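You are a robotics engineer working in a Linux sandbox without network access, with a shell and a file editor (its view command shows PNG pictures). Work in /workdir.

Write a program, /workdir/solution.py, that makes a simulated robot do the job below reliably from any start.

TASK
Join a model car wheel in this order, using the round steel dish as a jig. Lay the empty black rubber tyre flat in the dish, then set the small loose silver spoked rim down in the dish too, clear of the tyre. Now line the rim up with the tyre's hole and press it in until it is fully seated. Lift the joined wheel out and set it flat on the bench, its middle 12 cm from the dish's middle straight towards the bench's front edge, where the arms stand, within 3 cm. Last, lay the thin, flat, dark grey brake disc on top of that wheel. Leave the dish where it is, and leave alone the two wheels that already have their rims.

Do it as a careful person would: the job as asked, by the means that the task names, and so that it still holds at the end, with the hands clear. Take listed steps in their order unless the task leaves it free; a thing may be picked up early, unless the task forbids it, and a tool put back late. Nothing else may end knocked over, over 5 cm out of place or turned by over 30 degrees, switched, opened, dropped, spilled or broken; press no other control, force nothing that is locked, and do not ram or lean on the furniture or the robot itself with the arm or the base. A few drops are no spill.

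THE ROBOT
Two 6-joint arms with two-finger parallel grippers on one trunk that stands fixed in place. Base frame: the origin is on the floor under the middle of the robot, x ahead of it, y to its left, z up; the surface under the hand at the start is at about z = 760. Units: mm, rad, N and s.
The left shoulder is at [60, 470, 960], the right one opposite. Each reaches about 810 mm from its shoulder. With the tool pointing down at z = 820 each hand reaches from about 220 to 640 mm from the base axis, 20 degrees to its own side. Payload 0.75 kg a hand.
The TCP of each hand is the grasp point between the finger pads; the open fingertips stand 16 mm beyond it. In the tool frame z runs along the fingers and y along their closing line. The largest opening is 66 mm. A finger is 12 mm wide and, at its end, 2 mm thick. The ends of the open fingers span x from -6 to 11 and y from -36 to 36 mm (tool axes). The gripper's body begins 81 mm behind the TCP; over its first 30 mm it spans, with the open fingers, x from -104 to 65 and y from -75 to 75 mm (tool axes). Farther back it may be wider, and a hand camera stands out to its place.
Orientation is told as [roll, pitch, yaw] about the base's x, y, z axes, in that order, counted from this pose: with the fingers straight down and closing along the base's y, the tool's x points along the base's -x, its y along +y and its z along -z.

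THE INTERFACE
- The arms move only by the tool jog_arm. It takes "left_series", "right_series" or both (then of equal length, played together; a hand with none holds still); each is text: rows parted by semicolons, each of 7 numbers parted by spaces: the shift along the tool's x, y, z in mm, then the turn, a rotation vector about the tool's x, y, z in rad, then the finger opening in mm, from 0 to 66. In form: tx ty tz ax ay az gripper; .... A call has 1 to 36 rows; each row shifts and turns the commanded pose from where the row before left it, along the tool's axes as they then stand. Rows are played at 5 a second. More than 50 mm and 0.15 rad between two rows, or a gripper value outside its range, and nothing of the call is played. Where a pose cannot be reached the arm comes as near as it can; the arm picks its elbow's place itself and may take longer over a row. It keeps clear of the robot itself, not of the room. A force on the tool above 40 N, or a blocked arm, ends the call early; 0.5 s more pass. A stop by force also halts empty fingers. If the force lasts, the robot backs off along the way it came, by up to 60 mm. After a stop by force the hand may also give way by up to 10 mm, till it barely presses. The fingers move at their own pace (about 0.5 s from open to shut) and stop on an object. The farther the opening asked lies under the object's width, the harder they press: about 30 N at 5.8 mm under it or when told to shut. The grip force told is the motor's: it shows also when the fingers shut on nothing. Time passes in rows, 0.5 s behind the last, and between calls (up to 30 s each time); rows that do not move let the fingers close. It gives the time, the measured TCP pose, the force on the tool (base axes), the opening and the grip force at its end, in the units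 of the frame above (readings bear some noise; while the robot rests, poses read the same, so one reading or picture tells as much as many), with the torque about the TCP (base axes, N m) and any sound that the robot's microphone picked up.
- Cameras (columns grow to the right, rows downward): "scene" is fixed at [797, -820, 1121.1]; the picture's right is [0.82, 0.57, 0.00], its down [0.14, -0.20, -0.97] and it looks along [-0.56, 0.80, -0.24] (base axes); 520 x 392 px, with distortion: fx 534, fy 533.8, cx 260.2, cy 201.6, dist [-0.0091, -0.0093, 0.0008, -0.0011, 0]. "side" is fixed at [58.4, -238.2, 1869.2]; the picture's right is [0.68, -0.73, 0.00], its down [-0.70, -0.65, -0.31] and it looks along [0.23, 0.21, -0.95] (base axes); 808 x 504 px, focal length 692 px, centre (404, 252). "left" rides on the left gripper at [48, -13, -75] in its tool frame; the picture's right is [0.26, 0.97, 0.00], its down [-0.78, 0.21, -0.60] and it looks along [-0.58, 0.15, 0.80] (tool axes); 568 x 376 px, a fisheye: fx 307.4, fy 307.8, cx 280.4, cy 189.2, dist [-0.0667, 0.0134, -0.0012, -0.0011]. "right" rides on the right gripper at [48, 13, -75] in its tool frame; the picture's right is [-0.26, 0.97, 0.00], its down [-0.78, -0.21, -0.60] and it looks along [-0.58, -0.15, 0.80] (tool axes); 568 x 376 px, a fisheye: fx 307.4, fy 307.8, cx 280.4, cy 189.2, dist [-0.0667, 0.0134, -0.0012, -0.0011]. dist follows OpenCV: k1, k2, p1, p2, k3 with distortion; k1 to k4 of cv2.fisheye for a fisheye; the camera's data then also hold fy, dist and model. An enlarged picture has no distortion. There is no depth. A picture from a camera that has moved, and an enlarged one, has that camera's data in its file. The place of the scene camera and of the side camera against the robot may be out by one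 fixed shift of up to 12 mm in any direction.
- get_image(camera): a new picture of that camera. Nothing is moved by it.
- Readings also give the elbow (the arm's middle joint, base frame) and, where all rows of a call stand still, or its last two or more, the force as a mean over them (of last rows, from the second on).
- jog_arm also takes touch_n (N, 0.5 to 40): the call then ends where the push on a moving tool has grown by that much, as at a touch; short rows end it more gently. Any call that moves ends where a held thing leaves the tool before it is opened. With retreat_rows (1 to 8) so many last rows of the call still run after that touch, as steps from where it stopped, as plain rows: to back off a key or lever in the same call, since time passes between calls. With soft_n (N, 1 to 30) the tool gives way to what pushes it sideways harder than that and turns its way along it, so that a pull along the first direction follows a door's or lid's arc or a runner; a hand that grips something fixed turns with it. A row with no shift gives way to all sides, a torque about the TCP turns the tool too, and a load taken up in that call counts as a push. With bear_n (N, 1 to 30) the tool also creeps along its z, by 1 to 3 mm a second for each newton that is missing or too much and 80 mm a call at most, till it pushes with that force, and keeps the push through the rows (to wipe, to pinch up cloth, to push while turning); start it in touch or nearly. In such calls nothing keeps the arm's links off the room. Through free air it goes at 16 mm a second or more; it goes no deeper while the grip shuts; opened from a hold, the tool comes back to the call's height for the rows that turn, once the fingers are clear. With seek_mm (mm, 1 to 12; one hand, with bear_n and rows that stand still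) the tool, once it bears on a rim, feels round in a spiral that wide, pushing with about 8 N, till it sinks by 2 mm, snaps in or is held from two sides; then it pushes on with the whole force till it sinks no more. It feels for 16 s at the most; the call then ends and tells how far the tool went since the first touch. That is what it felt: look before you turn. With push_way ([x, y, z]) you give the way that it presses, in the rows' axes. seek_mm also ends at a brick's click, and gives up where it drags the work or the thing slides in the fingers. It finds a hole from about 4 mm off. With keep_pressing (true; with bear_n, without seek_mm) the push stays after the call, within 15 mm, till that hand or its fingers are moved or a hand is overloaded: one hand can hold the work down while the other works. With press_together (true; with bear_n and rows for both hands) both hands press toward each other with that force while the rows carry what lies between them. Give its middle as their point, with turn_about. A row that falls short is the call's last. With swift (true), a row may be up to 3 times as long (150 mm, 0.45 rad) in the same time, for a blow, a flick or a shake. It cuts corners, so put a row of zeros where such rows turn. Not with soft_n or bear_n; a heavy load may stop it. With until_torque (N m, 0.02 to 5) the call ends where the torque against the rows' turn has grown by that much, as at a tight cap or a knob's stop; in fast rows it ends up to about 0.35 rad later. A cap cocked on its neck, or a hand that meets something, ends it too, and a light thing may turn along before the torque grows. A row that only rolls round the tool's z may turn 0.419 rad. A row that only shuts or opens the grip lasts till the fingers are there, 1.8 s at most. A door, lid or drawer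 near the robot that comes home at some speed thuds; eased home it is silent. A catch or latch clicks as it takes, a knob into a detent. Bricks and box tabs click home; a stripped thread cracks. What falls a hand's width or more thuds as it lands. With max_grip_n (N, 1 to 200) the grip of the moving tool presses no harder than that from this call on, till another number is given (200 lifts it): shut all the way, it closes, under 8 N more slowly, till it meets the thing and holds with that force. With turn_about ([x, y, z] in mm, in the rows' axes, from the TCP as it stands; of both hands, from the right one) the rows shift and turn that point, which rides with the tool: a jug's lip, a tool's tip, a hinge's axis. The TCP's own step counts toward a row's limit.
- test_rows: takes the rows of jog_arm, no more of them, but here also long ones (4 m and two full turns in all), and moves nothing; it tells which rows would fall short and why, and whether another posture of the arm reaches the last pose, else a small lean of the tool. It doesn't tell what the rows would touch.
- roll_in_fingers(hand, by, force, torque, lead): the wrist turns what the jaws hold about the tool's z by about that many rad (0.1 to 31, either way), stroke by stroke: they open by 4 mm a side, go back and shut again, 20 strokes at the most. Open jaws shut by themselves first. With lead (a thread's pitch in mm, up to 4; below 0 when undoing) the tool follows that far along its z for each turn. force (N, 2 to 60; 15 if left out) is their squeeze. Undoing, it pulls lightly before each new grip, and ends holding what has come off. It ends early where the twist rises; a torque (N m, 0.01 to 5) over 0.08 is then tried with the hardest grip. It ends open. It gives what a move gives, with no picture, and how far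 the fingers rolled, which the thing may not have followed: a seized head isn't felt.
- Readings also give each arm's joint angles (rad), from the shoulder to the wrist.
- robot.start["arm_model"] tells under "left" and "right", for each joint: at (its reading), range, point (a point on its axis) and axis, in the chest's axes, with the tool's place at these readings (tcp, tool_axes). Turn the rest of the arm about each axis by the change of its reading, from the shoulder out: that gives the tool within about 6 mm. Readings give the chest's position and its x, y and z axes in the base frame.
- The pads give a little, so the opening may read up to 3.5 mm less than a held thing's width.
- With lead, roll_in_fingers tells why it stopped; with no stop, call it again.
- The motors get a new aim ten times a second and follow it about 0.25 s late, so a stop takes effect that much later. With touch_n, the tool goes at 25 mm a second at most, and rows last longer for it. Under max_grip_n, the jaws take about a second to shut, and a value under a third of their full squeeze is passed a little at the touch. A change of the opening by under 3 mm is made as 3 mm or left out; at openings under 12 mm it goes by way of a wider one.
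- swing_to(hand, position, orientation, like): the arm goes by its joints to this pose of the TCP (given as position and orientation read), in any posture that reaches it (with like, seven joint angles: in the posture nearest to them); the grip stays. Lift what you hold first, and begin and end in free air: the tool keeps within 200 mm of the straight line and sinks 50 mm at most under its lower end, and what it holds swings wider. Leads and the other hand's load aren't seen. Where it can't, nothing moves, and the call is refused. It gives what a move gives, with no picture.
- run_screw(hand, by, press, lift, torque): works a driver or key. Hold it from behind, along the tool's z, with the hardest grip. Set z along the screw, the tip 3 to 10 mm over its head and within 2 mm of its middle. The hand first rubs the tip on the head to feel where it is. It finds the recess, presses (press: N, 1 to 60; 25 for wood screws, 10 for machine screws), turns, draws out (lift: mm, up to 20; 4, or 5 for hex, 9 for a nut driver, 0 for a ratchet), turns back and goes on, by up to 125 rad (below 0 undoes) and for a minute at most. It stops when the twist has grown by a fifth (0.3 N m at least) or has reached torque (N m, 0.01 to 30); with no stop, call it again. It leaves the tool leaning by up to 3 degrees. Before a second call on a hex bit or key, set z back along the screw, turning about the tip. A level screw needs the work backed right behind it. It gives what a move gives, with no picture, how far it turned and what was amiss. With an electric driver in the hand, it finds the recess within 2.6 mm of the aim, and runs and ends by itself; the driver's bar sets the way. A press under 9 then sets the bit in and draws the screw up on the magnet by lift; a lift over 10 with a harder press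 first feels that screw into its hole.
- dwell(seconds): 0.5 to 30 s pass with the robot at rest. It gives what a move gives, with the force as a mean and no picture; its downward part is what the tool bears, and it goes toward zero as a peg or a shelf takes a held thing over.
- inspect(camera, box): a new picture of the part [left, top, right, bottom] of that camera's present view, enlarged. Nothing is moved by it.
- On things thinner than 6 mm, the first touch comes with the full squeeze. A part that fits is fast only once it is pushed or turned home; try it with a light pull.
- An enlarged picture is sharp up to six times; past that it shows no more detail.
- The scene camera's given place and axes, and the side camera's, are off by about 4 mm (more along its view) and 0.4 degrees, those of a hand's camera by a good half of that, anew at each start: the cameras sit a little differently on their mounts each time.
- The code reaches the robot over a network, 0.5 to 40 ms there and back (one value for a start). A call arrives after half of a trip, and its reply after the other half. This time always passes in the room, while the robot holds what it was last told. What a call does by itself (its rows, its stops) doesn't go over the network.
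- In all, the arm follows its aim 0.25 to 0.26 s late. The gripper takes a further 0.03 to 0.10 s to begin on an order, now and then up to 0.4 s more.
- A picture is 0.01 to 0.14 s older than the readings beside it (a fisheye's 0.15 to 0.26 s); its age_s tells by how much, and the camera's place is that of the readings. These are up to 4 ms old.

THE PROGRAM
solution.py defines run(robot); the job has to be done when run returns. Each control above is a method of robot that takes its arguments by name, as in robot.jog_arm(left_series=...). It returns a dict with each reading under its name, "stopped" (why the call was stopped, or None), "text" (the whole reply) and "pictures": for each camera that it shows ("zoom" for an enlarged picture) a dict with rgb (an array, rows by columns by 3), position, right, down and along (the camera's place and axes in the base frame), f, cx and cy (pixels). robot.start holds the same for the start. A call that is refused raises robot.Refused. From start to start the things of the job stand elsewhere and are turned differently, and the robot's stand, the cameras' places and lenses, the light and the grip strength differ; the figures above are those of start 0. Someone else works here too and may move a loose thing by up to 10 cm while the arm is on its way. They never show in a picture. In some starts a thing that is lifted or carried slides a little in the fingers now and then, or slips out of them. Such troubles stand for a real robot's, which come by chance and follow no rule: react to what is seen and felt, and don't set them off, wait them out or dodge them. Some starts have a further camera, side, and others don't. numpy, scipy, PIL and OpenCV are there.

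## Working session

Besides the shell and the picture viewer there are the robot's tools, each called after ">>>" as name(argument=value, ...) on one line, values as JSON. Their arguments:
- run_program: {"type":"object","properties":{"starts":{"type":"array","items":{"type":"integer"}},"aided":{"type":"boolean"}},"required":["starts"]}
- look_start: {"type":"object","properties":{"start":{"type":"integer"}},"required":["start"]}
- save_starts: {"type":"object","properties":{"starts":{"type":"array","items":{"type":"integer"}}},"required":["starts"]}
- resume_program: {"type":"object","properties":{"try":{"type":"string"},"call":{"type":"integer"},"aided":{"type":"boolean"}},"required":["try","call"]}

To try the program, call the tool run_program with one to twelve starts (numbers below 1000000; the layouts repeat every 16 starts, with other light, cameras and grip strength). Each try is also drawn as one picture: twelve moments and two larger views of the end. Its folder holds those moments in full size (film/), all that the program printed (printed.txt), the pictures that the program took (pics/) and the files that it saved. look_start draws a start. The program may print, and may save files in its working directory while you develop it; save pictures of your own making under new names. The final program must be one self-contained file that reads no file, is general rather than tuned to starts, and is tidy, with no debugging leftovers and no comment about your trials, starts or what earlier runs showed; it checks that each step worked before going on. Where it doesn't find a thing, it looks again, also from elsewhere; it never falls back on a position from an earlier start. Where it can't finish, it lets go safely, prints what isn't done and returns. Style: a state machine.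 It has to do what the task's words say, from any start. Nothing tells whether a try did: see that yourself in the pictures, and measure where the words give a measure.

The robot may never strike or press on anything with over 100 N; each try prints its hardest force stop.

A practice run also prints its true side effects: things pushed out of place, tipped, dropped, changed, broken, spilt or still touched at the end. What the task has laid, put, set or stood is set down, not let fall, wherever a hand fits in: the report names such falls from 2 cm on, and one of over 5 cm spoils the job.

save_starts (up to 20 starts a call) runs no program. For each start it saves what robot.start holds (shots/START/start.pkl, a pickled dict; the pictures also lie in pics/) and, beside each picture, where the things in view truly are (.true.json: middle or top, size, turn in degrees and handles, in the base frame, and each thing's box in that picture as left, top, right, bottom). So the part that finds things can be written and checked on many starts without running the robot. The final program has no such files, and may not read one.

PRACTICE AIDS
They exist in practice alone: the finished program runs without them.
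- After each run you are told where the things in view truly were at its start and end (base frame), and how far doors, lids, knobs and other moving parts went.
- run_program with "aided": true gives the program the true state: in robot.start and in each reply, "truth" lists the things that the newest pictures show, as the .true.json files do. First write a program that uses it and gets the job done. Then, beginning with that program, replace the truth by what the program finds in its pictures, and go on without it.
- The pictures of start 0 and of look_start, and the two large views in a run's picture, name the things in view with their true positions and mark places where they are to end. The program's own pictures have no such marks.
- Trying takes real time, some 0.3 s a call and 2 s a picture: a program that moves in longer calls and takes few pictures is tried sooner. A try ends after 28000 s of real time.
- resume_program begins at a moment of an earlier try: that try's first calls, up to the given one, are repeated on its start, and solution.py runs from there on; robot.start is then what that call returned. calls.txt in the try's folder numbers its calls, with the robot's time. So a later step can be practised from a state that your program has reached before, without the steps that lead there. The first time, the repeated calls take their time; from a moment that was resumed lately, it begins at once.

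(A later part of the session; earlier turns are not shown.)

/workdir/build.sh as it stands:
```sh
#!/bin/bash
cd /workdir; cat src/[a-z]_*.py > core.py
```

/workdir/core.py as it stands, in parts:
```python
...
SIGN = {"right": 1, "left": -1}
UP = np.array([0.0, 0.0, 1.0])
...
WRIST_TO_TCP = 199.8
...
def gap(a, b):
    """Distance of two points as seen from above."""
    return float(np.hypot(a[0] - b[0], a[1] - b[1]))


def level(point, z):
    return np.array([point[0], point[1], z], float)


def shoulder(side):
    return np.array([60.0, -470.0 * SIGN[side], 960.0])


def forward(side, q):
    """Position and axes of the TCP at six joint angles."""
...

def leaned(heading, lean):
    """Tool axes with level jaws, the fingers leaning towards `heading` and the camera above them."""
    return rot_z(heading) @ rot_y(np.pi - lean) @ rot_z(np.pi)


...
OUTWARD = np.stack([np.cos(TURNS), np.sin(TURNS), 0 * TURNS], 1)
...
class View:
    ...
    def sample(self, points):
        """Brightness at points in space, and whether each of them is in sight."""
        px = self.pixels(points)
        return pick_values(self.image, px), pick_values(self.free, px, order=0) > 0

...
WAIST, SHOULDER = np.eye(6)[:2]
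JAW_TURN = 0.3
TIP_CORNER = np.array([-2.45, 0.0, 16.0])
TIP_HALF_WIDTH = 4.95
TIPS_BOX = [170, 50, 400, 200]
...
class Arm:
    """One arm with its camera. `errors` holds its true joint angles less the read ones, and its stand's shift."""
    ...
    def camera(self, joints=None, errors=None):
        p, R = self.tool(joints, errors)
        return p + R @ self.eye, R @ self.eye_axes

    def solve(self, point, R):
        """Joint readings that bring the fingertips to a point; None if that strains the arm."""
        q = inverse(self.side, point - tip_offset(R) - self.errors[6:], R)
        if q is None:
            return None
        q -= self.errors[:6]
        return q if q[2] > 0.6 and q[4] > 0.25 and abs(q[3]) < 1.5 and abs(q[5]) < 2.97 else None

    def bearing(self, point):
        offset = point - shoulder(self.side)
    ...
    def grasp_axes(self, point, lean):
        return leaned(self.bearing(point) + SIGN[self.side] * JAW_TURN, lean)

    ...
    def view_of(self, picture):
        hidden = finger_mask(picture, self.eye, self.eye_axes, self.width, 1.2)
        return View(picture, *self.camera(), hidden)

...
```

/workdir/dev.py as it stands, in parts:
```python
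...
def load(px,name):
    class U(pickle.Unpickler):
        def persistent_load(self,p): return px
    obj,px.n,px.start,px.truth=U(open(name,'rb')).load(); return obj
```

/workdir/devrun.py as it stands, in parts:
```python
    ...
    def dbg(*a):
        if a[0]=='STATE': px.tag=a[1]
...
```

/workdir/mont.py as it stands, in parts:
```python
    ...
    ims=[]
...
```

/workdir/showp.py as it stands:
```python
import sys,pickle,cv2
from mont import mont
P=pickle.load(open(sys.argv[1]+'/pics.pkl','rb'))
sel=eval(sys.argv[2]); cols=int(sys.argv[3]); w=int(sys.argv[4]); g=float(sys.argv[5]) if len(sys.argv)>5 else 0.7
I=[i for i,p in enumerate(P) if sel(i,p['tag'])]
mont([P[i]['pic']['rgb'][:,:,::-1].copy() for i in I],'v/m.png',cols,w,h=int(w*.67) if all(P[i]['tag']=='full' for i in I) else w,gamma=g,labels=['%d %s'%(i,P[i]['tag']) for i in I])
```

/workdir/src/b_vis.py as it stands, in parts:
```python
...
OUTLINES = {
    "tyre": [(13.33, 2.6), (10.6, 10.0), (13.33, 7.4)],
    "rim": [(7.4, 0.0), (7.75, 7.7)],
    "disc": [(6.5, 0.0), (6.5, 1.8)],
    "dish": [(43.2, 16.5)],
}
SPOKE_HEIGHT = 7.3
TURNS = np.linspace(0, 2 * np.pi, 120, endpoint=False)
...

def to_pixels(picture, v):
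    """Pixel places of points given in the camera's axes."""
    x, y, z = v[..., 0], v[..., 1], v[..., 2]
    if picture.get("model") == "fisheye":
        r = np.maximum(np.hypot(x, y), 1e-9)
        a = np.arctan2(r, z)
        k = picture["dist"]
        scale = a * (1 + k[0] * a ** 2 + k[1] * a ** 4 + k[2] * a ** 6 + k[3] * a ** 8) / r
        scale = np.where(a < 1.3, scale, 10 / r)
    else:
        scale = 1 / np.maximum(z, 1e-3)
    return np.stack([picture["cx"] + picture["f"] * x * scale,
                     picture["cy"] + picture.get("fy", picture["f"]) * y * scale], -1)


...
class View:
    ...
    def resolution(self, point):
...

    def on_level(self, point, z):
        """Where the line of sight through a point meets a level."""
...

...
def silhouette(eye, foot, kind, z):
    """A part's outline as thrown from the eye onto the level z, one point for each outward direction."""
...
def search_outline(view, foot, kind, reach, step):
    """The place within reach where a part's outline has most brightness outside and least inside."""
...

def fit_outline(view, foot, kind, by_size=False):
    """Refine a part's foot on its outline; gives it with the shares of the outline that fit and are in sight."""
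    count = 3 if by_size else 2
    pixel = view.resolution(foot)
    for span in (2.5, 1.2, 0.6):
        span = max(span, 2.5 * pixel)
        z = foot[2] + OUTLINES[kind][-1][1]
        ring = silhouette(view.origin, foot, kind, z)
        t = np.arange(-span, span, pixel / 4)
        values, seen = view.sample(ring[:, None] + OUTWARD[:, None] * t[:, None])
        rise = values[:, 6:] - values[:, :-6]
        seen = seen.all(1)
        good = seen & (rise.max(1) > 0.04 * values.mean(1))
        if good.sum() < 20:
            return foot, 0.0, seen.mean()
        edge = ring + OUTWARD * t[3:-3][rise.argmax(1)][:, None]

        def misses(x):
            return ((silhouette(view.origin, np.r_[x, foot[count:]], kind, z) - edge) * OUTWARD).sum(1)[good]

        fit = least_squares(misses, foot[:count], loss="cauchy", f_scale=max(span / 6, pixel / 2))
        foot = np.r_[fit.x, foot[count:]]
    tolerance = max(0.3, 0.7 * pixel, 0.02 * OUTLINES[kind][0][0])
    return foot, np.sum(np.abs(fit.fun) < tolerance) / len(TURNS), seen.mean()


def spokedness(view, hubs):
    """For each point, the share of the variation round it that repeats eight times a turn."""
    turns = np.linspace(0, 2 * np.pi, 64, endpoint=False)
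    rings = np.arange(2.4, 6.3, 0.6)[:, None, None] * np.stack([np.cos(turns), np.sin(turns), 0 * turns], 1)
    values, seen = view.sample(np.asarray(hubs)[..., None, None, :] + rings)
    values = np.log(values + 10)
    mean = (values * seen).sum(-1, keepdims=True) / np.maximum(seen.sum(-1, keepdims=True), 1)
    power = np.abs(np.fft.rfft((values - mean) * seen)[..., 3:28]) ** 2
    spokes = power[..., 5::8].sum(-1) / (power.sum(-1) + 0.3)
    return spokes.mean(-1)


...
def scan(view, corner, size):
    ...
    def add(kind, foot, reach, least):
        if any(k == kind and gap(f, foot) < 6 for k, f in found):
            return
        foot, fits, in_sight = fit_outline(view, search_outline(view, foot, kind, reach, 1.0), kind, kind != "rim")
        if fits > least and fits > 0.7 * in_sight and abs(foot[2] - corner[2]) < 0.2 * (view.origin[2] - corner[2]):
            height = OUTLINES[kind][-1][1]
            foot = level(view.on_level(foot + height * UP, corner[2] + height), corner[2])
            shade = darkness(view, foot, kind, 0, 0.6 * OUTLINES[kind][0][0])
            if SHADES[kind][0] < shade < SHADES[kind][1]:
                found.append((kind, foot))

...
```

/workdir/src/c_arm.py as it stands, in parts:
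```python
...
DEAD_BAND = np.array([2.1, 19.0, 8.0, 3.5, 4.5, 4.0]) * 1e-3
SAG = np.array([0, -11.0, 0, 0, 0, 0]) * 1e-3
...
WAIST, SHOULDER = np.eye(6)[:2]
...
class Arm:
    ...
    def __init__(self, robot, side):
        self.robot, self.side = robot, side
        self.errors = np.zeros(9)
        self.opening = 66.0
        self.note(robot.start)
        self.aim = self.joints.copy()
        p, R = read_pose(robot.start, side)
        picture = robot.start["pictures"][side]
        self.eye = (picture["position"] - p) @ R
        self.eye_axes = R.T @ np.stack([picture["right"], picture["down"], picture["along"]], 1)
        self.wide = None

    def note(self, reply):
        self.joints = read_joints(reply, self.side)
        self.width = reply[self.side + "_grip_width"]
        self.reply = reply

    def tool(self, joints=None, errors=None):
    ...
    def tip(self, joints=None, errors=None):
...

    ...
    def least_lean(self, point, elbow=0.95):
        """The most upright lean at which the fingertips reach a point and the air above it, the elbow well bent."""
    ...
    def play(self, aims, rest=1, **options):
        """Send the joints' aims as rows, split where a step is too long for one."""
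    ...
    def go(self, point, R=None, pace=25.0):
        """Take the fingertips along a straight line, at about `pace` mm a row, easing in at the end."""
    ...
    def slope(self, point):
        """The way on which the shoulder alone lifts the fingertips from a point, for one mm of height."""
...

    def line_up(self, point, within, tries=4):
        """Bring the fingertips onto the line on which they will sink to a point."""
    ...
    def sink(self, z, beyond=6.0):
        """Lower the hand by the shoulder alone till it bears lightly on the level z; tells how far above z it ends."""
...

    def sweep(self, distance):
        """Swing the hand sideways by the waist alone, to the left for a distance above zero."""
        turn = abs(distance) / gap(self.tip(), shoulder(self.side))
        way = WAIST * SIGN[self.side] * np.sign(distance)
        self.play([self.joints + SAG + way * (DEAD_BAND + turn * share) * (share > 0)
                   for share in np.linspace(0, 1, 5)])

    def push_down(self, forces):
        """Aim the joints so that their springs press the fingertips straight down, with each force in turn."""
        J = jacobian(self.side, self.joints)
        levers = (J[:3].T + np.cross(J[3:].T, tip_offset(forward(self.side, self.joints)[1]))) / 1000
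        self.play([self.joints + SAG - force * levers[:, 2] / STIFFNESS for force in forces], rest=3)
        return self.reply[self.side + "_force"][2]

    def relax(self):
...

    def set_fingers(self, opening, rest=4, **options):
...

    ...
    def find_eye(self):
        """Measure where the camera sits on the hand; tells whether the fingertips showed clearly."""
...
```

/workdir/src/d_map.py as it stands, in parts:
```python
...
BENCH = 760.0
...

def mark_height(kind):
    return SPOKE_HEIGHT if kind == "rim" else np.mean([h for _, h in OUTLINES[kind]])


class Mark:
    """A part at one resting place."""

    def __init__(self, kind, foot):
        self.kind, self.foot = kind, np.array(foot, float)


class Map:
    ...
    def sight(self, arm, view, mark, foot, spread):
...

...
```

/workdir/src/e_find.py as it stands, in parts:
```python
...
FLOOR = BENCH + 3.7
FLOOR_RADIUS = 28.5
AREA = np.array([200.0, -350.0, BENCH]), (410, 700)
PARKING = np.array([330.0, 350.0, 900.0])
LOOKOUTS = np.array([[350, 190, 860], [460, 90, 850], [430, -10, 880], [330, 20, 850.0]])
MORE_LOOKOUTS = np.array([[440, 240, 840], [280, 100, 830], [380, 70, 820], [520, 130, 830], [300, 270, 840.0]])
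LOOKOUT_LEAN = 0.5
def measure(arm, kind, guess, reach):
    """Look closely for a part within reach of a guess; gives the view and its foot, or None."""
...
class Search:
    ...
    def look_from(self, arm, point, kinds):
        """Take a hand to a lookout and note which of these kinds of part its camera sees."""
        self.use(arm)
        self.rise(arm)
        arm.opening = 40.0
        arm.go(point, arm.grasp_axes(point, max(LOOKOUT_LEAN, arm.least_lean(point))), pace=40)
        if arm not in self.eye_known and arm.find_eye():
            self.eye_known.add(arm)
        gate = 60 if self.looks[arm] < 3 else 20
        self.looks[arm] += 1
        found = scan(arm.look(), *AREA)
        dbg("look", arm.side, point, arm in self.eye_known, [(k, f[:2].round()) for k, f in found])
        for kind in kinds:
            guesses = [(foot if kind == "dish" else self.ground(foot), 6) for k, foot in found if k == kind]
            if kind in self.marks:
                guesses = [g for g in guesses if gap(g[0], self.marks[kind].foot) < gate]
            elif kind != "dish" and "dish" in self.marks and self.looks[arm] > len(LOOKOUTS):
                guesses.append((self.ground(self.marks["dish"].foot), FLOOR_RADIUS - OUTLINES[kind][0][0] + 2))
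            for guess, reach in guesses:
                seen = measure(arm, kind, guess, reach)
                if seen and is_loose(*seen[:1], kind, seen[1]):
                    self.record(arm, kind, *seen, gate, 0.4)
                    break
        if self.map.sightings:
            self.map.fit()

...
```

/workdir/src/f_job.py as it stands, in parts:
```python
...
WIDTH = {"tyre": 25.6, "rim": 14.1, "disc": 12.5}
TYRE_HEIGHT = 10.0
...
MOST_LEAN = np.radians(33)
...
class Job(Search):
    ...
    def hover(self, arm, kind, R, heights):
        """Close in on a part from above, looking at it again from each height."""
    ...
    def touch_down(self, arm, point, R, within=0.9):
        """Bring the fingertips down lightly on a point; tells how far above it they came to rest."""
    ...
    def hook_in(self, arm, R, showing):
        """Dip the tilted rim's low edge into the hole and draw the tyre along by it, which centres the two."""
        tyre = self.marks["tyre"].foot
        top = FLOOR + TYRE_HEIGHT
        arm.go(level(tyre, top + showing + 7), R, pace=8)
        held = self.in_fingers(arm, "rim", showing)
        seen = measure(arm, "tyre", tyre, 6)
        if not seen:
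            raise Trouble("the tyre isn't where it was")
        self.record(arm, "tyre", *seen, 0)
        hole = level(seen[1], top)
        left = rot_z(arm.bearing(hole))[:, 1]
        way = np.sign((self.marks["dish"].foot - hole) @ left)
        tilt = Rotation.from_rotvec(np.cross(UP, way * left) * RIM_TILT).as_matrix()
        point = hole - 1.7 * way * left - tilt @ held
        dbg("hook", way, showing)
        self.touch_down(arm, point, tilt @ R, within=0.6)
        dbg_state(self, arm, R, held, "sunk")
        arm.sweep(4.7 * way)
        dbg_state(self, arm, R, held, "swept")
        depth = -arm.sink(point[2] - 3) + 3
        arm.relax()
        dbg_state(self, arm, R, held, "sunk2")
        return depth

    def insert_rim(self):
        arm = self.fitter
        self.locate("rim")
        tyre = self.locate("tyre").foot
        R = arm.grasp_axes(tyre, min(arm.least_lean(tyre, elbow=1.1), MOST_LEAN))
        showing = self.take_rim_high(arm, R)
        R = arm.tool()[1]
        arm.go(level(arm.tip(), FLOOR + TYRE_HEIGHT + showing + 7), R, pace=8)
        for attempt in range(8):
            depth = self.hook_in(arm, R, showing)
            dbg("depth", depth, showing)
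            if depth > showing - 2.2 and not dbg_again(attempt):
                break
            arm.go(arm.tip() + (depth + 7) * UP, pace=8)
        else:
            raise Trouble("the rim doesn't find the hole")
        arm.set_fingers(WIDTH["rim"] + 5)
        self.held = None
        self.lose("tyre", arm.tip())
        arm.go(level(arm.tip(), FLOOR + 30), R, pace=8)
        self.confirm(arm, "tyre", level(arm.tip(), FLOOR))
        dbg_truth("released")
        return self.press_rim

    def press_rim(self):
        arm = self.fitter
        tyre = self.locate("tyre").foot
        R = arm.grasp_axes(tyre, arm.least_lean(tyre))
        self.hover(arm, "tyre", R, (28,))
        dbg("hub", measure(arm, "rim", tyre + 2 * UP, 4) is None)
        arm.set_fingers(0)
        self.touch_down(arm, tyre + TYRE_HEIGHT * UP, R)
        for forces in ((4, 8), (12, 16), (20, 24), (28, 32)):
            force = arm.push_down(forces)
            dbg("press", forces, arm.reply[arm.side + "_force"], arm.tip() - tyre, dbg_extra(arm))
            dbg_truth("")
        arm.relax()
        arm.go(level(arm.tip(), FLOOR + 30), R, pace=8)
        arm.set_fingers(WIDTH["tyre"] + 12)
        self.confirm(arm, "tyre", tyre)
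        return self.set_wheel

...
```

```bash
cd /workdir && cut -c1-220 runs/015_start1/log.txt | head -75; python3 - <<'E'
import pickle
L=pickle.load(open('runs/015_start4/log.pkl','rb'))
e=[e for e in L if e['n']==169][0]; print({k:v for k,v in e['r'].items() if 'left' not in k and 'right' not in k and k!='text'})
E
```

```text
[0] STATE look_round
[4] look right [350.0 -190.0 860.0] True ((disc [443.0 -157.0]) (rim [442.0 -158.0]))
[6] look right [460.0 -90.0 850.0] True ((disc [434.0 -151.0]) (rim [399.0 125.0]) (rim [435.0 -150.0]) (rim [488.0 -32.0]) (dish [493.0 -68.0]))
[7]    measure rim [4.0 1.9 0.0] 0.17
[8]    measure rim [-4.0 -5.5 0.0] 0.08
[9]    measure disc [-0.3 -0.8 0.0] 0.88 1.00
[9]    measure dish [1.4 1.4 0.0] 0.44 0.88
[11] look right [430.0 10.0 880.0] True ((tyre [278.0 89.0]) (disc [427.0 -147.0]) (rim [393.0 116.0]) (rim [510.0 68.0]) (rim [604.0 -60.0]))
[12]    measure tyre [1.9 -2.4 0.0] 0.52 1.00
[13]    measure rim [-2.4 -1.1 0.0] 0.70
[14]    measure disc [0.3 -0.6 0.0] 0.71 0.88
[16] look right [330.0 -20.0 850.0] True ((tyre [283.0 76.0]))
[17]    measure tyre [-0.3 0.8 0.0] 0.64 1.00
[21] look left [350.0 190.0 860.0] True ((disc [381.0 100.0]) (tyre [279.0 82.0]) (rim [382.0 104.0]))
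[22]    measure tyre [-0.9 0.3 0.0] 0.46 1.00
[23]    measure rim [-1.8 -0.7 0.0] 0.61
[25] look left [460.0 90.0 850.0] True ((rim [400.0 105.0]) (rim [505.0 66.0]))
[26]    measure rim [-6.6 -1.5 0.0] 0.86
[28] look left [430.0 -10.0 880.0] True ((disc [387.0 101.0]) (rim [392.0 98.0]) (dish [490.0 -74.0]))
[29]    measure rim [-3.2 -0.1 0.0] 0.70
[29]    measure dish [-0.0 0.1 0.0] 0.66 0.66
[31] look left [330.0 20.0 850.0] True ((tyre [286.0 65.0]) (rim [498.0 68.0]))
[32]    measure tyre [-0.7 0.4 0.0] 0.97 1.00
[32] survey {tyre [279.2 65.4 760.0], rim [385.4 93.5 760.0], disc [429.0 -163.4 760.0], dish [483.1 -79.2 760.0]} (([0.2 -0.1 -0.0 2.6 -1.1 -0.0] [-0.6 1.6 1.8]) ([0.1 0.0 0.4 -1.4 2.0 -1.3] [0.6 -1.6 0.3]))
[32] STATE lay_tyre
[32] carry tyre right [279.2 65.4 760.0] [489.1 -68.8 763.7] 7.00
[35]    measure tyre [2.5 -3.1 0.0] 0.00 1.00
[35] TROUBLE the tyre isn't where it was
[36] STATE lay_tyre
[39] look left [280.0 100.0 830.0] True ((rim [388.0 93.0]))
[42] look right [330.0 -20.0 850.0] True ((tyre [219.0 89.0]))
[43]    measure tyre [-0.5 -0.1 0.0] 0.62 1.00
[43] carry tyre right [218.5 88.6 760.0] [489.1 -68.8 763.7] 7.00
[45]    measure tyre [1.5 -1.9 0.0] 0.60 1.00
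[45] TROUBLE the tyre isn't where it was
[46] STATE lay_tyre
[49] look left [280.0 100.0 830.0] True ((rim [388.0 94.0]))
[52] look right [330.0 -20.0 850.0] True ((tyre [219.0 89.0]))
[53]    measure tyre [-0.5 -0.0 0.0] 0.63 1.00
[53] carry tyre right [218.1 88.6 760.0] [489.1 -68.8 763.7] 7.00
[55]    measure tyre [1.9 -1.9 0.0] 0.62 1.00
[57]    measure tyre [0.0 0.1 0.0] 0.97 1.00
[59]   down [1.2 4.6 4.6] [-3.0 21.0 2.0 3.0 3.0 3.0]
[61]    measure tyre [0.3 0.3 0.0] 0.78 1.00
[61] TROUBLE the fingers didn't come down round the tyre
[62] STATE lay_tyre
[65] look left [280.0 100.0 830.0] True ((rim [390.0 93.0]))
[68] look right [330.0 -20.0 850.0] True ()
[69]    measure tyre [-1.9 17.4 0.0] 0.20 0.65
[72] look left [330.0 20.0 850.0] True ((rim [490.0 71.0]))
[75] look right [280.0 -100.0 830.0] True ()
[78] look left [380.0 70.0 820.0] True ((rim [470.0 106.0]) (rim [386.0 94.0]))
[81] look right [430.0 10.0 880.0] True ((tyre [222.0 89.0]) (disc [430.0 -161.0]) (rim [390.0 95.0]) (rim [502.0 56.0]) (rim [608.0 33.0]))
[82]    measure tyre [1.9 -1.3 0.0] 0.36 0.76
[83]    measure tyre [-17.2 -17.2 0.0] 0.00 0.00
[86] look left [350.0 190.0 860.0] True ((tyre [223.0 93.0]) (rim [389.0 95.0]))
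[87]    measure tyre [-1.3 -0.4 0.0] 0.83 1.00
[87] carry tyre right [222.0 92.4 760.0] [490.9 -68.9 763.7] 8.00
[90]    measure tyre [-1.7 -3.4 0.0] 0.99 1.00
[92]    measure tyre [-0.3 -0.3 0.0] 0.98 1.00
[97]   down [1.6 3.0 6.4] [-1.0 16.0 7.0 2.0 -4.0 2.0]
[99]    measure tyre [0.3 -0.1 0.0] 0.95 1.00
[99] TROUBLE the fingers didn't come down round the tyre
[100] STATE lay_tyre
[103] look left [280.0 100.0 830.0] True ((rim [388.0 94.0]))
[106] look right [330.0 -20.0 850.0] True ((tyre [220.0 89.0]))
[107]    measure tyre [-0.2 -0.2 0.0] 0.94 1.00
[107] carry tyre right [219.9 88.8 760.0] [488.7 -66.9 763.7] 8.00
[109]    measure tyre [-0.2 0.7 0.0] 1.00 1.00
[111]    measure tyre [-0.3 1.3 0.0] 0.99 1.00
[117]   down [0.8 2.5 7.6] [-4.0 18.0 5.0 3.0 -3.0 3.0]
[119]    measure tyre [0.2 -0.1 0.0] 0.97 1.00
[119] TROUBLE the fingers didn't come down round the tyre
[120] STATE lay_tyre
[123] look left [280.0 100.0 830.0] True ((rim [388.0 94.0]))
{'stopped': None, 'time': 202.9, 'chest position': [-0.2, -0.1, 960.1], 'chest axes': [[1.0, 0.0, 0.0003], [0.0, 1.0, -0.0001], [-0.0003, 0.0001, 1.0]], 'heard': 'snap'}
```

```bash
cd /workdir && cut -c1-220 runs/015_start1/log.txt | sed -n 76,120p; python3 showp.py runs/015_start1 "lambda i,t: int(t.split()[0]) in (4,6,11,16,21,25,28,31,39,42,57,61)" 4 400 0.8; python3 t_tau.py 015_start1 1 right 54 61
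```

```text
[126] look right [330.0 -20.0 850.0] True ((tyre [220.0 90.0]))
[127]    measure tyre [0.0 -0.3 0.0] 0.81 1.00
[127] carry tyre right [219.7 89.3 760.0] [488.9 -66.5 763.7] 8.00
[129]    measure tyre [-0.1 0.1 0.0] 1.00 1.00
[131]    measure tyre [-0.2 0.6 0.0] 0.91 1.00
[134]   down [0.8 0.4 2.7] [0.0 21.0 -5.0 -1.0 3.0 -1.0]
[136]    measure tyre [0.5 0.2 0.0] 0.86 1.00
[137]   grip tyre 24.60
[140]    measure tyre [0.0 -0.1 0.0] 0.51 0.62
[142]   down [0.3 0.7 -1.2] [-3.0 24.0 -1.0 2.0 4.0 0.0]
[146]    measure tyre [-0.2 0.5 0.0] 0.57 1.00
[146] TROUBLE the tyre doesn't lie flat where it was put
[146] STATE lay_tyre
[148] look right [460.0 -90.0 850.0] True ((disc [427.0 -160.0]) (rim [387.0 94.0]) (rim [472.0 -46.0]) (rim [580.0 -112.0]) (rim [428.0 -160.0]) (dish [481.0 -79.0]))
[148]    measure dish [-0.1 -1.3 0.0] 0.57 0.82
[149]    measure tyre [5.5 10.3 0.0] 0.54 1.00
[151] look right [520.0 -130.0 830.0] True ((disc [428.0 -160.0]) (rim [388.0 92.0]) (rim [503.0 44.0]) (rim [574.0 -112.0]) (rim [430.0 -160.0]) (rim [484.0 66.0]) (dish [483.0 -79.0]))
[151]    measure dish [-0.7 -1.2 0.0] 0.45 0.72
[152]    measure tyre [7.9 11.5 0.0] 0.68 1.00
[152] carry tyre right [488.3 -67.9 763.7] [488.0 -67.7 763.7] 7.00
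[154]    measure tyre [0.1 2.1 0.0] 0.55 1.00
[154] TROUBLE the tyre isn't where it was
[154] STATE lay_tyre
[156] look right [460.0 -90.0 850.0] True ((disc [428.0 -161.0]) (rim [387.0 93.0]) (rim [472.0 -46.0]) (rim [582.0 -112.0]) (rim [429.0 -160.0]) (dish [481.0 -79.0]))
[156]    measure dish [-0.0 -1.0 0.0] 0.49 0.84
[157]    measure tyre [6.8 12.3 0.0] 0.61 1.00
[157] carry tyre right [487.9 -67.5 763.7] [487.1 -69.4 763.7] 7.00
[159]    measure tyre [0.4 1.5 0.0] 0.59 1.00
[159] TROUBLE the tyre isn't where it was
54 13 daim [ 321  447 -733 -312  619] dq [ 320  454 -737 -309  612] slack [ 0 23 -8 -4  3] true-dr [ -2  14  -9 -15   5] dtip [-114.8  114.4  -53.3] q3 0.99
56 5 daim [-11  29  27  21 -51] dq [ -7  27  10  15 -43] slack [ 1 18  9  2 -4] true-dr [  2   6  -9 -15   6] dtip [  2.2   0.7 -17.9] q3 1.00
58 5 daim [  2  26 -29   3 -10] dq [  0  30 -20   6  -5] slack [-2 20 -9  5 -2] true-dr [ -4  13 -17 -11  14] dtip [ -0.1   2.1 -11.1] q3 0.98
59 9 daim [ 0 21  3 -4  7] dq [  0   2  -1   2 -12] slack [-3 21  2  3  3] true-dr [ -4  -6 -10  -6   0] dtip [ 0.6  2.3 -0.5] q3 0.98
60 2 daim [ -1 -36  -1   2 -12] dq [  0   0   0   3 -10] slack [  0 -16   6  -4  -3] true-dr [ -1  -7  -5 -12  -4] dtip [0.3 1.8 0.5] q3 0.98
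```

View /workdir/v/m.png

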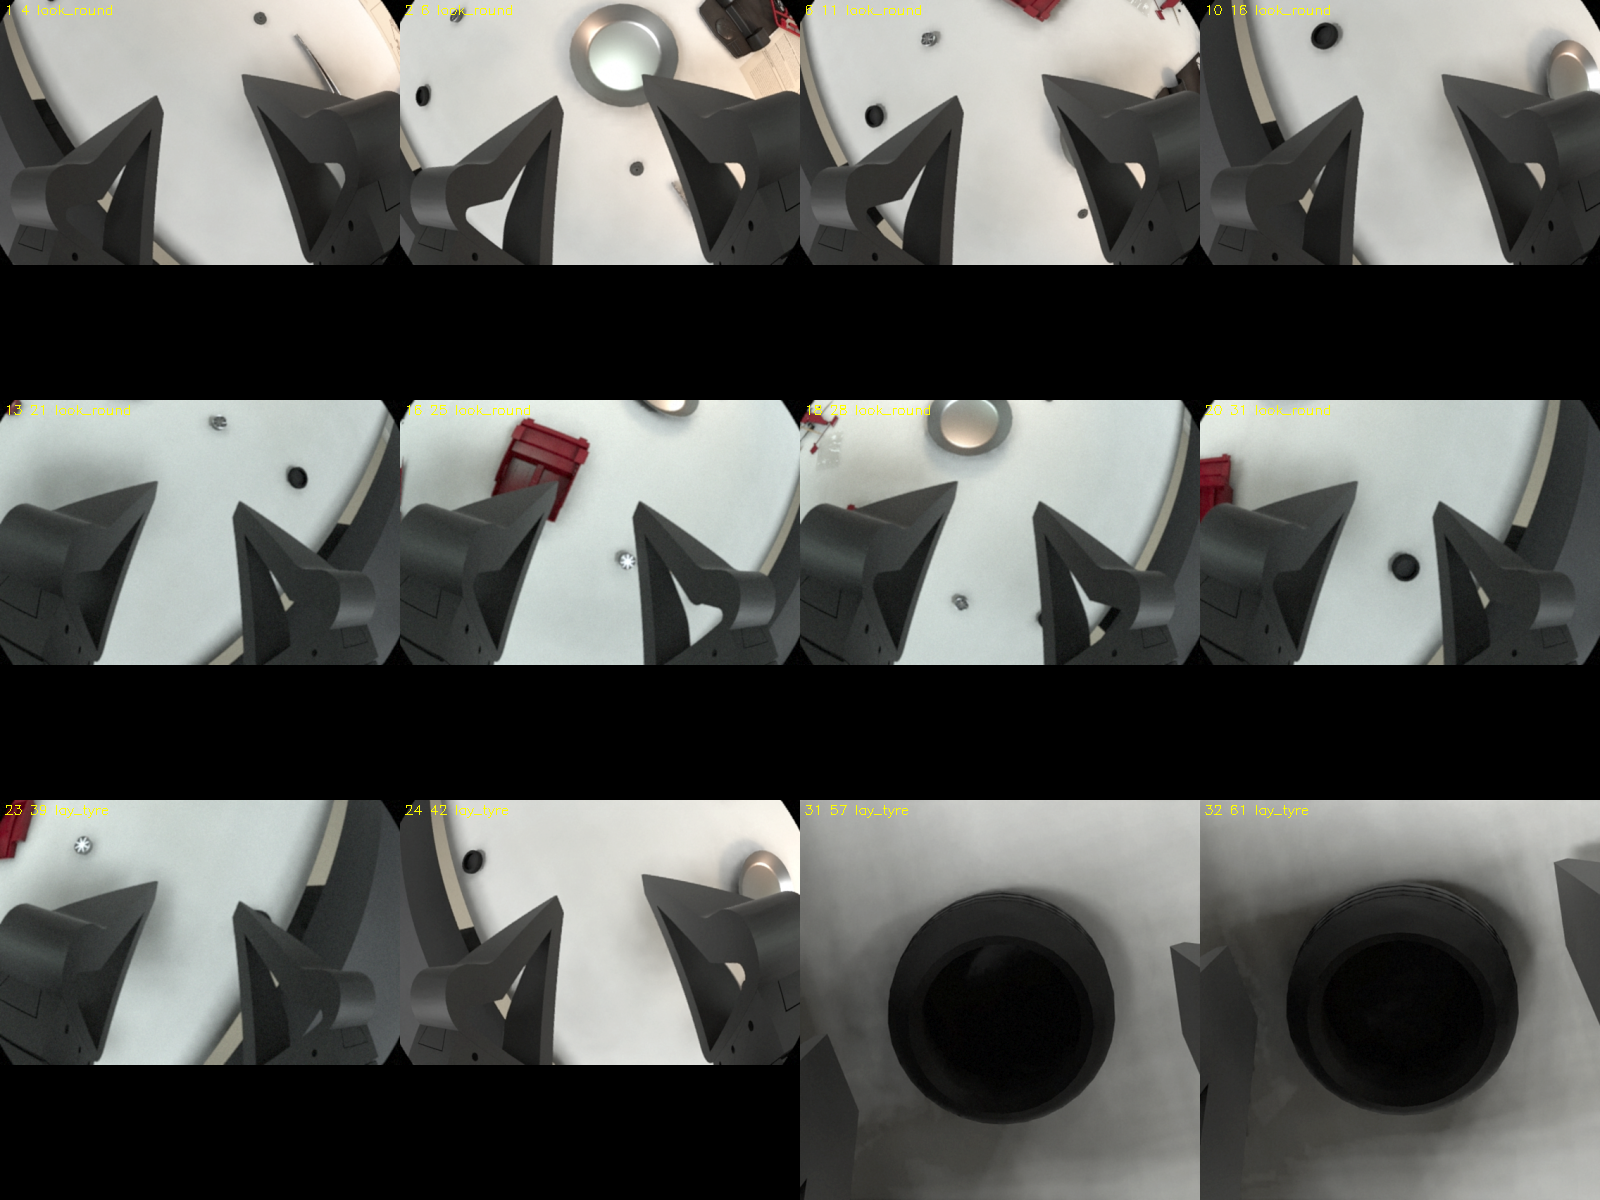

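```bash
cd /workdir && python3 - <<'E'
import pickle
L=pickle.load(open('runs/015_start1/log.pkl','rb'))
for e in L:
    if e['n'] in (59,): print(e['r']['text'][:1500]); print(e['kw'])
for e in L:
    if e['name']=='jog_arm' and e['n'] in (44,54,56,58,59,60,95,96,97,98): print(e['n'],e['r']['right_joint angles'],e['r']['right_elbow'],e['r']['left_position'])
E
python3 t_tau.py 015_start1 1 right 88 135
```

```text
time: 92.9
left_position: [326.3, 360.9, 914.4]
left_orientation: [-0.026, -0.028, 2.41]
left_force: [6.7, -3.7, -3.8]
left_mean force: [6.19, -3.28, -3.68]
left_ft_torque: [-0.13, -0.14, 0.02]
left_grip_width: 40.0
left_finger_force: 0.0
left_joint angles: [0.412, -0.093, 0.0, 2.189, -0.038, 1.065, 2.84]
left_elbow: [89.1, 457.0, 1264.1]
right_position: [220.7, 100.1, 785.9]
right_orientation: [-0.019, 0.175, -1.588]
right_force: [-3.9, -9.9, 3.7]
right_mean force: [-3.37, -10.06, 3.43]
right_ft_torque: [0.26, -0.18, -0.01]
right_grip_width: 37.0
right_finger_force: 0.1
right_joint angles: [1.274, 0.948, 0.0, 0.977, 0.077, 1.054, 2.827]
right_elbow: [142.1, -203.8, 1087.1]
right joints allow a turn about the tool's z of: [0.0, 0.0]
chest position: [-0.0, 0.1, 960.0]
chest axes: [[1.0, 0.0, 0.0], [0.0, 1.0, 0.0], [0.0, 0.0, 1.0]]
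{'right_series': '-3.160154 0.028209 1.837509 0.000234 -0.012685 -0.001560 37.600000;-0.838802 -0.118421 1.778393 0.000879 -0.003073 0.000210 37.600000;-0.838802 -0.118421 1.778393 0.000879 -0.003073 0.000210 37.600000;-0.838802 -0.118421 1.778393 0.000879 -0.003073 0.000210 37.600000;-0.838802 -0.118421 1.778393 0.000879 -0.003073 0.000210 37.600000;-0.838802 -0.118421 1.778393 0.000879 -0.003073 0.000210 37.600000;-0.838802 -0.118421 1.778393 0.000879 -0.003073 0.000210 37.600000;0.000000 0.000000 0.000000 0.000000 0.000000 0.000000 37.600000;0.000000 0.000000 0.000000 0.000000 0.000000 0.000000 37.600000'}
44 [1.281, 0.89, 0.0, 0.984, 0.058, 1.119, 2.841] [137.1, -211.1, 1102.1] [325.6, 361.6, 914.8]
54 [1.281, 0.888, 0.0, 0.988, 0.054, 1.114, 2.841] [137.1, -211.1, 1103.1] [326.7, 360.4, 914.2]
56 [1.274, 0.916, 0.0, 0.998, 0.07, 1.07, 2.826] [140.0, -208.0, 1095.1] [326.5, 360.6, 914.2]
58 [1.274, 0.946, 0.0, 0.979, 0.075, 1.066, 2.827] [141.0, -204.0, 1087.0] [326.4, 360.8, 914.3]
59 [1.274, 0.948, 0.0, 0.977, 0.077, 1.054, 2.827] [142.1, -203.8, 1087.1] [326.3, 360.9, 914.4]
60 [1.272, 0.948, 0.0, 0.977, 0.08, 1.044, 2.826] [142.1, -203.8, 1087.1] [326.3, 360.9, 914.5]
95 [1.276, 0.925, 0.0, 1.011, 0.066, 1.026, 2.829] [140.1, -206.0, 1093.1] [329.2, 359.4, 918.2]
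96 [1.278, 0.925, 0.0, 1.011, 0.066, 1.03, 2.831] [140.1, -206.0, 1093.1] [329.3, 359.4, 918.4]
97 [1.276, 0.927, 0.0, 1.012, 0.068, 1.025, 2.826] [140.1, -206.0, 1093.1] [329.1, 359.3, 918.6]
98 [1.274, 0.925, 0.0, 1.012, 0.068, 1.026, 2.824] [141.1, -207.0, 1092.9] [329.2, 359.3, 918.8]
89 30 daim [  849  1025 -1197    71    75] dq [  854  1001 -1210    26    98] slack [-1 20 -9  1  0] true-dr [ -6  -1 -25  -6   9] dtip [-109.2  439.6 -104.7] q3 0.97
91 5 daim [  4   8  74   6 -80] dq [  4   1  63  -1 -71] slack [-1 17  3  3  3] true-dr [ -6 -12 -24 -12  21] dtip [ -3.   -4.  -18.4] q3 1.03
93 5 daim [  2  21 -21   3 -24] dq [  1  24 -17  -1  -9] slack [  4  19 -10  -1  -3] true-dr [ -2  -7 -34 -19  31] dtip [ 0.4  3.  -8.2] q3 1.01
94 2 daim [  3 -19   2  -6  -6] dq [  1   0  -1  -2 -20] slack [ 3 -4  3 -4 -3] true-dr [ -4 -11 -24 -18  17] dtip [0.9 4.  0.8] q3 1.01
95 2 daim [  2 -16   0  -1  15] dq [ 1 -1  1 -1  8] slack [  4 -19   5  -4   3] true-dr [ -4 -10 -20 -18  16] dtip [-1.  -1.4 -0.1] q3 1.01
96 2 daim [ 2 17 -1  0  7] dq [ 2  0  1 -1  6] slack [ 2 -4  7 -1  2] true-dr [ -5 -12 -16 -16  14] dtip [-1.6 -1.  -0.6] q3 1.01
97 10 daim [-3 43 -2  0 -7] dq [-2  1  0  1 -6] slack [-1 16  7  2 -4] true-dr [ -8 -35 -14 -11   9] dtip [ 1.3  0.5 -0.5] q3 1.01
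98 2 daim [ -3 -41   2   1  -6] dq [-2 -1  0  0  1] slack [  0 -14  -6  -5  -2] true-dr [ -6 -24 -28 -18  19] dtip [ 0.9 -0.5  0.2] q3 1.01
100 9 daim [ -3 -79 -27  -1  84] dq [ -2 -62 -32   0  87] slack [ -1 -22 -12   0   3] true-dr [ -5 -14 -40 -13  27] dtip [ 0.7  1.2 43.9] q3 0.98
101 20 daim [-864 -956 1198  -63  -93] dq [-874 -974 1194  -11  -98] slack [ -3 -10  11   3  -3] true-dr [-18 -21 -20  42  16] dtip [ 113.1 -443.6   91.1] q3 2.17
105 15 daim [ 550  576 -463  345 -521] dq [ 553  532 -439  314 -519] slack [  1  17 -13  -4  -3] true-dr [-11 -37 -21   4  19] dtip [  0.9 320.6 -51.5] q3 1.74
108 13 daim [ 319  437 -704 -286  594] dq [ 322  443 -709 -306  587] slack [ 1 20 -8 -5  1] true-dr [ -8 -29 -20 -18  15] dtip [-115.9  115.7  -54.1] q3 1.03
110 5 daim [  2  37  24  13 -59] dq [  1  28   1   2 -30] slack [ 4 15  8  5 -3] true-dr [ -5 -43 -27 -19  39] dtip [ -0.5   1.8 -15.5] q3 1.03
112 6 daim [ -1  28 -28   6 -30] dq [  0  26 -12  15 -34] slack [-4 21 -5  3 -3] true-dr [-12 -39 -24 -12  35] dtip [ -0.2   6.5 -10.1] q3 1.02
113 2 daim [ -4 -26   5   1  13] dq [ 0  1 -3 -2 14] slack [ -4   4 -10  -4   3] true-dr [ -9 -30 -37 -22  42] dtip [-0.2 -2.   0.1] q3 1.01
114 2 daim [-1  0  0 -1 -6] dq [-3 -1  0  1 -2] slack [-2 -2 -3  4 -3] true-dr [ -9 -37 -30 -13  40] dtip [1.7 0.2 0.7] q3 1.01
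115 2 daim [ 5  0  0  0 -2] dq [ 0  0 -1  1 -1] slack [ 2  0 -7  2 -1] true-dr [-10 -34 -35 -14  44] dtip [0.2 0.3 0.2] q3 1.01
116 2 daim [2 0 1 0 6] dq [1 0 0 0 2] slack [ 1 -2 -8  1  3] true-dr [-12 -37 -37 -16  44] dtip [-0.6 -0.2  0.2] q3 1.01
117 12 daim [-3 53 -4  0  4] dq [ 0  7  0  1 -2] slack [-4 18  5  3 -3] true-dr [-13 -62 -20 -12  33] dtip [-0.6 -0.7 -4.2] q3 1.01
118 2 daim [  0 -45   4   1  -4] dq [ 0  0  0 -2 -2] slack [ -1 -21   5  -1  -3] true-dr [-11 -57 -24 -19  34] dtip [0.5 0.3 0.1] q3 1.01
120 9 daim [ -1 -81 -19  -2  76] dq [ -1 -66 -33   0  89] slack [ -1 -19  -5   0   1] true-dr [-10 -39 -49 -16  52] dtip [ 0.3  1.7 46.4] q3 0.98
121 20 daim [-859 -945 1195  -89 -109] dq [-867 -976 1206  -27 -112] slack [-2 -9 13  2 -3] true-dr [-19 -59 -19  49  44] dtip [ 112.7 -443.6   86.8] q3 2.18
125 15 daim [ 544  572 -471  381 -501] dq [ 550  535 -456  314 -504] slack [  3  16 -11   1  -2] true-dr [ -8 -72 -27 -19  43] dtip [  2.1 322.1 -47.3] q3 1.73
128 13 daim [ 320  432 -695 -308  588] dq [ 318  443 -699 -303  577] slack [  3  18 -11  -5   3] true-dr [-10 -58 -31 -21  37] dtip [-114.5  113.8  -56.6] q3 1.03
130 5 daim [  1  42  18  14 -55] dq [  2  29   2   2 -40] slack [ 2 17  9  4 -4] true-dr [ -9 -73 -28 -23  45] dtip [ -0.5   3.3 -16.1] q3 1.03
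132 6 daim [  1  29 -31   5 -14] dq [  1  26 -17   5  -6] slack [  3  18 -11  -5   3] true-dr [ -8 -75 -34 -33  59] dtip [-0.9  2.5 -9.8] q3 1.01
133 2 daim [  0 -28   9  -4  -9] dq [ 0  0 -5 -2 -1] slack [ 0 -6 -6 -3 -3] true-dr [-12 -71 -43 -29  62] dtip [0.9 1.4 1.7] q3 1.01
134 13 daim [ -2  58 -12  -2  12] dq [ 0 18  0  1  2] slack [ 0 21 -5 -1  3] true-dr [-10 -84 -30 -24  58] dtip [ -1.   -3.3 -10.8] q3 1.01
135 2 daim [ -1 -37   6   1  -1] dq [0 0 0 2 1] slack [ -1 -13   4  -1  -3] true-dr [-11 -81 -27 -23  53] dtip [-0.1 -0.   0.2] q3 1.01
```

```bash
cd /workdir && python3 - <<'E'
s=open('src/c_arm.py').read()
s=s.replace('''        q -= self.errors[:6]
        return q if q[2] > 0.6 and q[4] > 0.25 and abs(q[3]) < 1.5 and abs(q[5]) < 2.97 else None
''','''        q -= self.errors[:6]
        easy = q[2] > 0.6 and q[4] > 0.25 and abs(q[3]) < 1.5 and abs(q[5]) < 2.97
        return q if easy and trunk_clearance(self.side, q) > TRUNK_ROOM else None
''').replace("JAW_TURN = 0.3\n","JAW_TURN = 0.3\nTRUNK_ROOM = 213.0\n")
open('src/c_arm.py','w').write(s)
s=open('src/a_kin.py').read()
s=s.replace('''def leaned(''','''def trunk_clearance(side, q):
    """How near the arm comes to the trunk's axis, from the shoulder to the wrist."""
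    p, R = forward(side, q)
    links = np.linspace(shoulder(side), p - R[:, 2] * WRIST_TO_TCP, 12)
    return np.hypot(links[:, 0], links[:, 1]).min()


def leaned(''')
open('src/a_kin.py','w').write(s)
E
./build.sh; cat > t_cover.py <<'E'
import pickle,sys
from core import *
class Rb: pass
r=Rb(); r.start=pickle.load(open('shots/0/start.pkl','rb')); A=Arm(r,'left'); pic=r.start['pictures']['left']
X,Y=np.meshgrid(np.arange(220,581,20.),np.arange(-300,301,20.)); G=np.stack([X,Y,0*X+764],-1)
core=(X>=280)&(X<=540)&(abs(Y)<=220); dishz=(X>=460)&(X<=540)&(abs(Y)<=80)
ring=np.vstack([[0,0,0],OUTWARD[::15]*14]); rng=np.random.default_rng(0)
for op in (0,40,66):
    A.width=op; V=A.view_of(pic); C=[];Ps=[]
    while len(C)<700:
        P=np.array([rng.integers(24,56)*10,rng.integers(-10,34)*10,rng.integers(83,96)*10.]); lean=rng.choice([.3,.5])
        q=A.solve(P,A.grasp_axes(P,lean))
        if q is None or q[2]<.9: continue
        V.origin,V.axes=A.camera(q); seen=V.sample(G[...,None,:]+ring)[1].all(-1); d=G-V.origin; n=np.linalg.norm(d,axis=-1)
        C.append(seen&(n<300)&(-d[...,2]/n>.68)); Ps.append((*P,lean))
    C=np.array(C).astype(int)
    def score(I):
        c=C[I].sum(0); t=c+c[::-1]
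        return (t>=1).mean()+2*(t[core]>=2).mean()+.5*(c[dishz]>=2).mean()+.5*(c[core&(Y>-60)]>=2).mean()
    for K in (4,5):
        best=None
        for rep in range(4):
            I=list(rng.integers(0,len(C),K))
            for it in range(3):
                for k in range(K): I[k]=int(np.argmax([score(I[:k]+[j]+I[k+1:]) for j in range(len(C))]))
            if best is None or score(I)>score(best): best=I
        c=C[best].sum(0); t=c+c[::-1]
        print(op,K,'%.2f'%score(best),'>=1 %.2f core>=1 %.2f core>=2 %.2f'%((t>=1).mean(),(t[core]>=1).mean(),(t[core]>=2).mean()),[tuple(map(float,Ps[i])) for i in best])
E
python3 t_cover.py
```

```text
0 4 2.59 >=1 0.69 core>=1 0.87 core>=2 0.74 [(390.0, 200.0, 870.0, 0.5), (530.0, 210.0, 870.0, 0.3), (320.0, 190.0, 890.0, 0.5), (400.0, 110.0, 900.0, 0.5)]
0 5 2.93 >=1 0.66 core>=1 0.84 core>=2 0.78 [(420.0, 110.0, 890.0, 0.5), (500.0, 230.0, 880.0, 0.3), (360.0, -10.0, 870.0, 0.5), (370.0, 130.0, 900.0, 0.3), (390.0, -30.0, 900.0, 0.3)]
40 4 3.13 >=1 0.86 core>=1 1.00 core>=2 0.83 [(500.0, 110.0, 910.0, 0.5), (350.0, 20.0, 880.0, 0.5), (420.0, 230.0, 900.0, 0.5), (390.0, 130.0, 900.0, 0.5)]
40 5 3.56 >=1 0.90 core>=1 1.00 core>=2 0.97 [(500.0, 190.0, 900.0, 0.3), (460.0, 100.0, 910.0, 0.5), (370.0, 200.0, 910.0, 0.5), (350.0, 20.0, 880.0, 0.5), (360.0, 90.0, 890.0, 0.3)]
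66 4 3.64 >=1 0.87 core>=1 0.99 core>=2 0.98 [(530.0, 140.0, 860.0, 0.5), (370.0, 70.0, 870.0, 0.3), (340.0, 150.0, 890.0, 0.5), (510.0, 70.0, 880.0, 0.5)]
66 5 3.87 >=1 0.95 core>=1 1.00 core>=2 0.99 [(330.0, -40.0, 880.0, 0.5), (510.0, 70.0, 880.0, 0.5), (380.0, 170.0, 880.0, 0.5), (400.0, 100.0, 890.0, 0.5), (540.0, 130.0, 890.0, 0.5)]
```

```bash
cd /workdir && python3 - <<'E'
s=open('src/b_vis.py').read()
a=s.index('def fit_outline'); b=s.index('def spokedness')
s=s[:a]+'''def fit_outline(view, foot, kind):
    """Refine a part's foot on its outline, whose size may tell of a slightly different height.

    Gives the foot on its given level, and the shares of the outline that fit and that are in sight.
    """
    given, height = foot[2], mark_height(kind)
    pixel = view.resolution(foot)
    leeway = 0.025 * np.linalg.norm(foot - view.origin)
    for span in (2.5, 1.2, 0.6):
        span = max(span, 2.5 * pixel)
        z = foot[2] + OUTLINES[kind][-1][1]
        ring = silhouette(view.origin, foot, kind, z)
        t = np.arange(-span, span, pixel / 4)
        values, seen = view.sample(ring[:, None] + OUTWARD[:, None] * t[:, None])
        rise = values[:, 6:] - values[:, :-6]
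        seen = seen.all(1)
        good = seen & (rise.max(1) > 0.04 * values.mean(1))
        if good.sum() < 20:
            return level(foot, given), 0.0, seen.mean()
        edge = ring + OUTWARD * t[3:-3][rise.argmax(1)][:, None]
        scale = max(span / 6, pixel / 2)

        def misses(x):
            radial = ((silhouette(view.origin, x, kind, z) - edge) * OUTWARD).sum(1)[good]
            return np.r_[radial, np.full(16, (x[2] - given) / leeway * scale / 4)]

        fit = least_squares(misses, foot, loss="cauchy", f_scale=scale)
        foot = fit.x
    tolerance = max(0.3, 0.7 * pixel, 0.02 * OUTLINES[kind][0][0])
    fits = np.sum(np.abs(fit.fun[:-16]) < tolerance) / len(TURNS) * (abs(foot[2] - given) < 6 * leeway)
    return level(view.on_level(foot + height * UP, given + height), given), fits, seen.mean()


'''+s[b:]
s=s.replace('''        foot, fits, in_sight = fit_outline(view, search_outline(view, foot, kind, reach, 1.0), kind, kind != "rim")
        if fits > least and fits > 0.7 * in_sight and abs(foot[2] - corner[2]) < 0.2 * (view.origin[2] - corner[2]):
            height = OUTLINES[kind][-1][1]
            foot = level(view.on_level(foot + height * UP, corner[2] + height), corner[2])
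''','''        foot, fits, in_sight = fit_outline(view, search_outline(view, foot, kind, reach, 1.0), kind)
        if fits > least and fits > 0.65 * in_sight:
''')
s=s.replace('''def to_pixels(''','''def mark_height(kind):
    """How high above its foot lies what a picture shows of a part."""
    return SPOKE_HEIGHT if kind == "rim" else np.mean([h for _, h in OUTLINES[kind]])


def to_pixels(''',1)
open('src/b_vis.py','w').write(s)
s=open('src/d_map.py').read()
a=s.index('def mark_height'); b=s.index('class Mark')
s=s[:a]+s[b:]
open('src/d_map.py','w').write(s)
s=open('src/e_find.py').read()
s=s.replace("LOOKOUTS = np.array([[350, 190, 860], [460, 90, 850], [430, -10, 880], [330, 20, 850.0]])","LOOKOUTS = np.array([[380, 170, 880], [540, 130, 890], [510, 70, 880], [400, 100, 890], [330, -30, 880.0]])")
s=s.replace("MORE_LOOKOUTS = np.array([[440, 240, 840], [280, 100, 830], [380, 70, 820], [520, 130, 830], [300, 270, 840.0]])","MORE_LOOKOUTS = np.array([[440, 260, 860], [260, 110, 860], [370, 50, 840], [470, 90, 830], [300, 270, 870.0]])")
s=s.replace('''        arm.opening = 40.0
        arm.go(point, arm.grasp_axes(point, max(LOOKOUT_LEAN, arm.least_lean(point))), pace=40)
        if arm not in self.eye_known and arm.find_eye():
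            self.eye_known.add(arm)
''','''        arm.opening = 66.0 if arm in self.eye_known else 40.0
        arm.go(point, arm.grasp_axes(point, max(LOOKOUT_LEAN, arm.least_lean(point, 0.8))), pace=40)
        if arm not in self.eye_known:
            if arm.find_eye():
                self.eye_known.add(arm)
            arm.set_fingers(66)
''').replace("np.array([200.0, -350.0, BENCH]), (410, 700)","np.array([195.0, -350.0, BENCH]), (415, 700)")
open('src/e_find.py','w').write(s)
s=open('src/c_arm.py').read()
a=s.index('    def sweep('); b=s.index('    def push_down')
s=s[:a]+'''    def sweep(self, distance):
        """Take the load off the fingertips and swing them sideways by the waist, to the left if above zero."""
        turn = abs(distance) / gap(self.tip(), shoulder(self.side))
        way = WAIST * SIGN[self.side] * np.sign(distance)
        eased = self.joints + SAG - 0.7 * DEAD_BAND * SHOULDER
        self.play([eased] * 4 + [eased + way * (DEAD_BAND + turn * share) for share in np.linspace(0.2, 1, 4)])

'''+s[b:]
s=s.replace('''        self.reply = reply
''','''        self.heard += reply.get("heard") or ""
        self.reply = reply
''').replace('''        self.opening = 66.0
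''','''        self.opening = 66.0
        self.heard = ""
''')
open('src/c_arm.py','w').write(s)
s=open('src/f_job.py').read()
a=s.index('        dbg("hook", way'); b=s.index('    def insert_rim')
s=s[:a]+'''        dbg("hook", way, showing)
        arm.go(point + 5 * arm.slope(point), tilt @ R, pace=10)
        arm.line_up(point, 0.6)
        arm.sink(point[2] - 1, 4)
        dbg_state(self, arm, R, held, "sunk")
        for _ in range(2):
            arm.sweep(4.5 * way)
            dbg_state(self, arm, R, held, "swept")
            sunk = arm.sink(point[2] - 3, 4) < 0
            dbg_state(self, arm, R, held, "sunk2")
            if sunk:
                break
        upright = arm.tip() + tilt @ held - held
        arm.go(upright - 3 * arm.slope(upright), R, pace=10)
        dbg_state(self, arm, R, held, "upright")
        rest = arm.sink(top, 4)
        arm.relax()
        dbg_state(self, arm, R, held, "sunk3")
        return showing - rest

'''+s[b:]
s=s.replace("if depth > showing - 2.2 and","if depth > showing - 1.5 and")
a=s.index('        R = arm.grasp_axes(tyre, arm.least_lean(tyre))'); b=s.index('        arm.go(level(arm.tip(), FLOOR + 30), R, pace=8)\n        arm.set_fingers(WIDTH["tyre"] + 12)')
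s=s[:a]+'''        R = arm.grasp_axes(tyre, min(arm.least_lean(tyre, elbow=1.25), MOST_LEAN))
        self.hover(arm, "tyre", R, (28,))
        dbg("hub", measure(arm, "rim", tyre + 2 * UP, 4) is None)
        arm.set_fingers(0)
        self.touch_down(arm, tyre + TYRE_HEIGHT * UP, R)
        arm.heard = ""
        try:
            for force in (10, 16, 22, 27, 32):
                snapped = "snap" in arm.heard
                arm.push_down((force - 3, force))
                dbg("press", force, arm.reply[arm.side + "_force"], arm.tip() - tyre, arm.heard)
                if snapped:
                    break
            arm.relax()
        except Trouble:
            dbg("press stopped", arm.heard)
        dbg_truth("pressed")
'''+s[b:]
open('src/f_job.py','w').write(s)
E
./build.sh; cat > solution.py <<'E'
import sys; sys.path.insert(0,'/workdir')
import devrun
def run(robot): devrun.go(robot,repeat=2)
E
```

```text
(no output)
```

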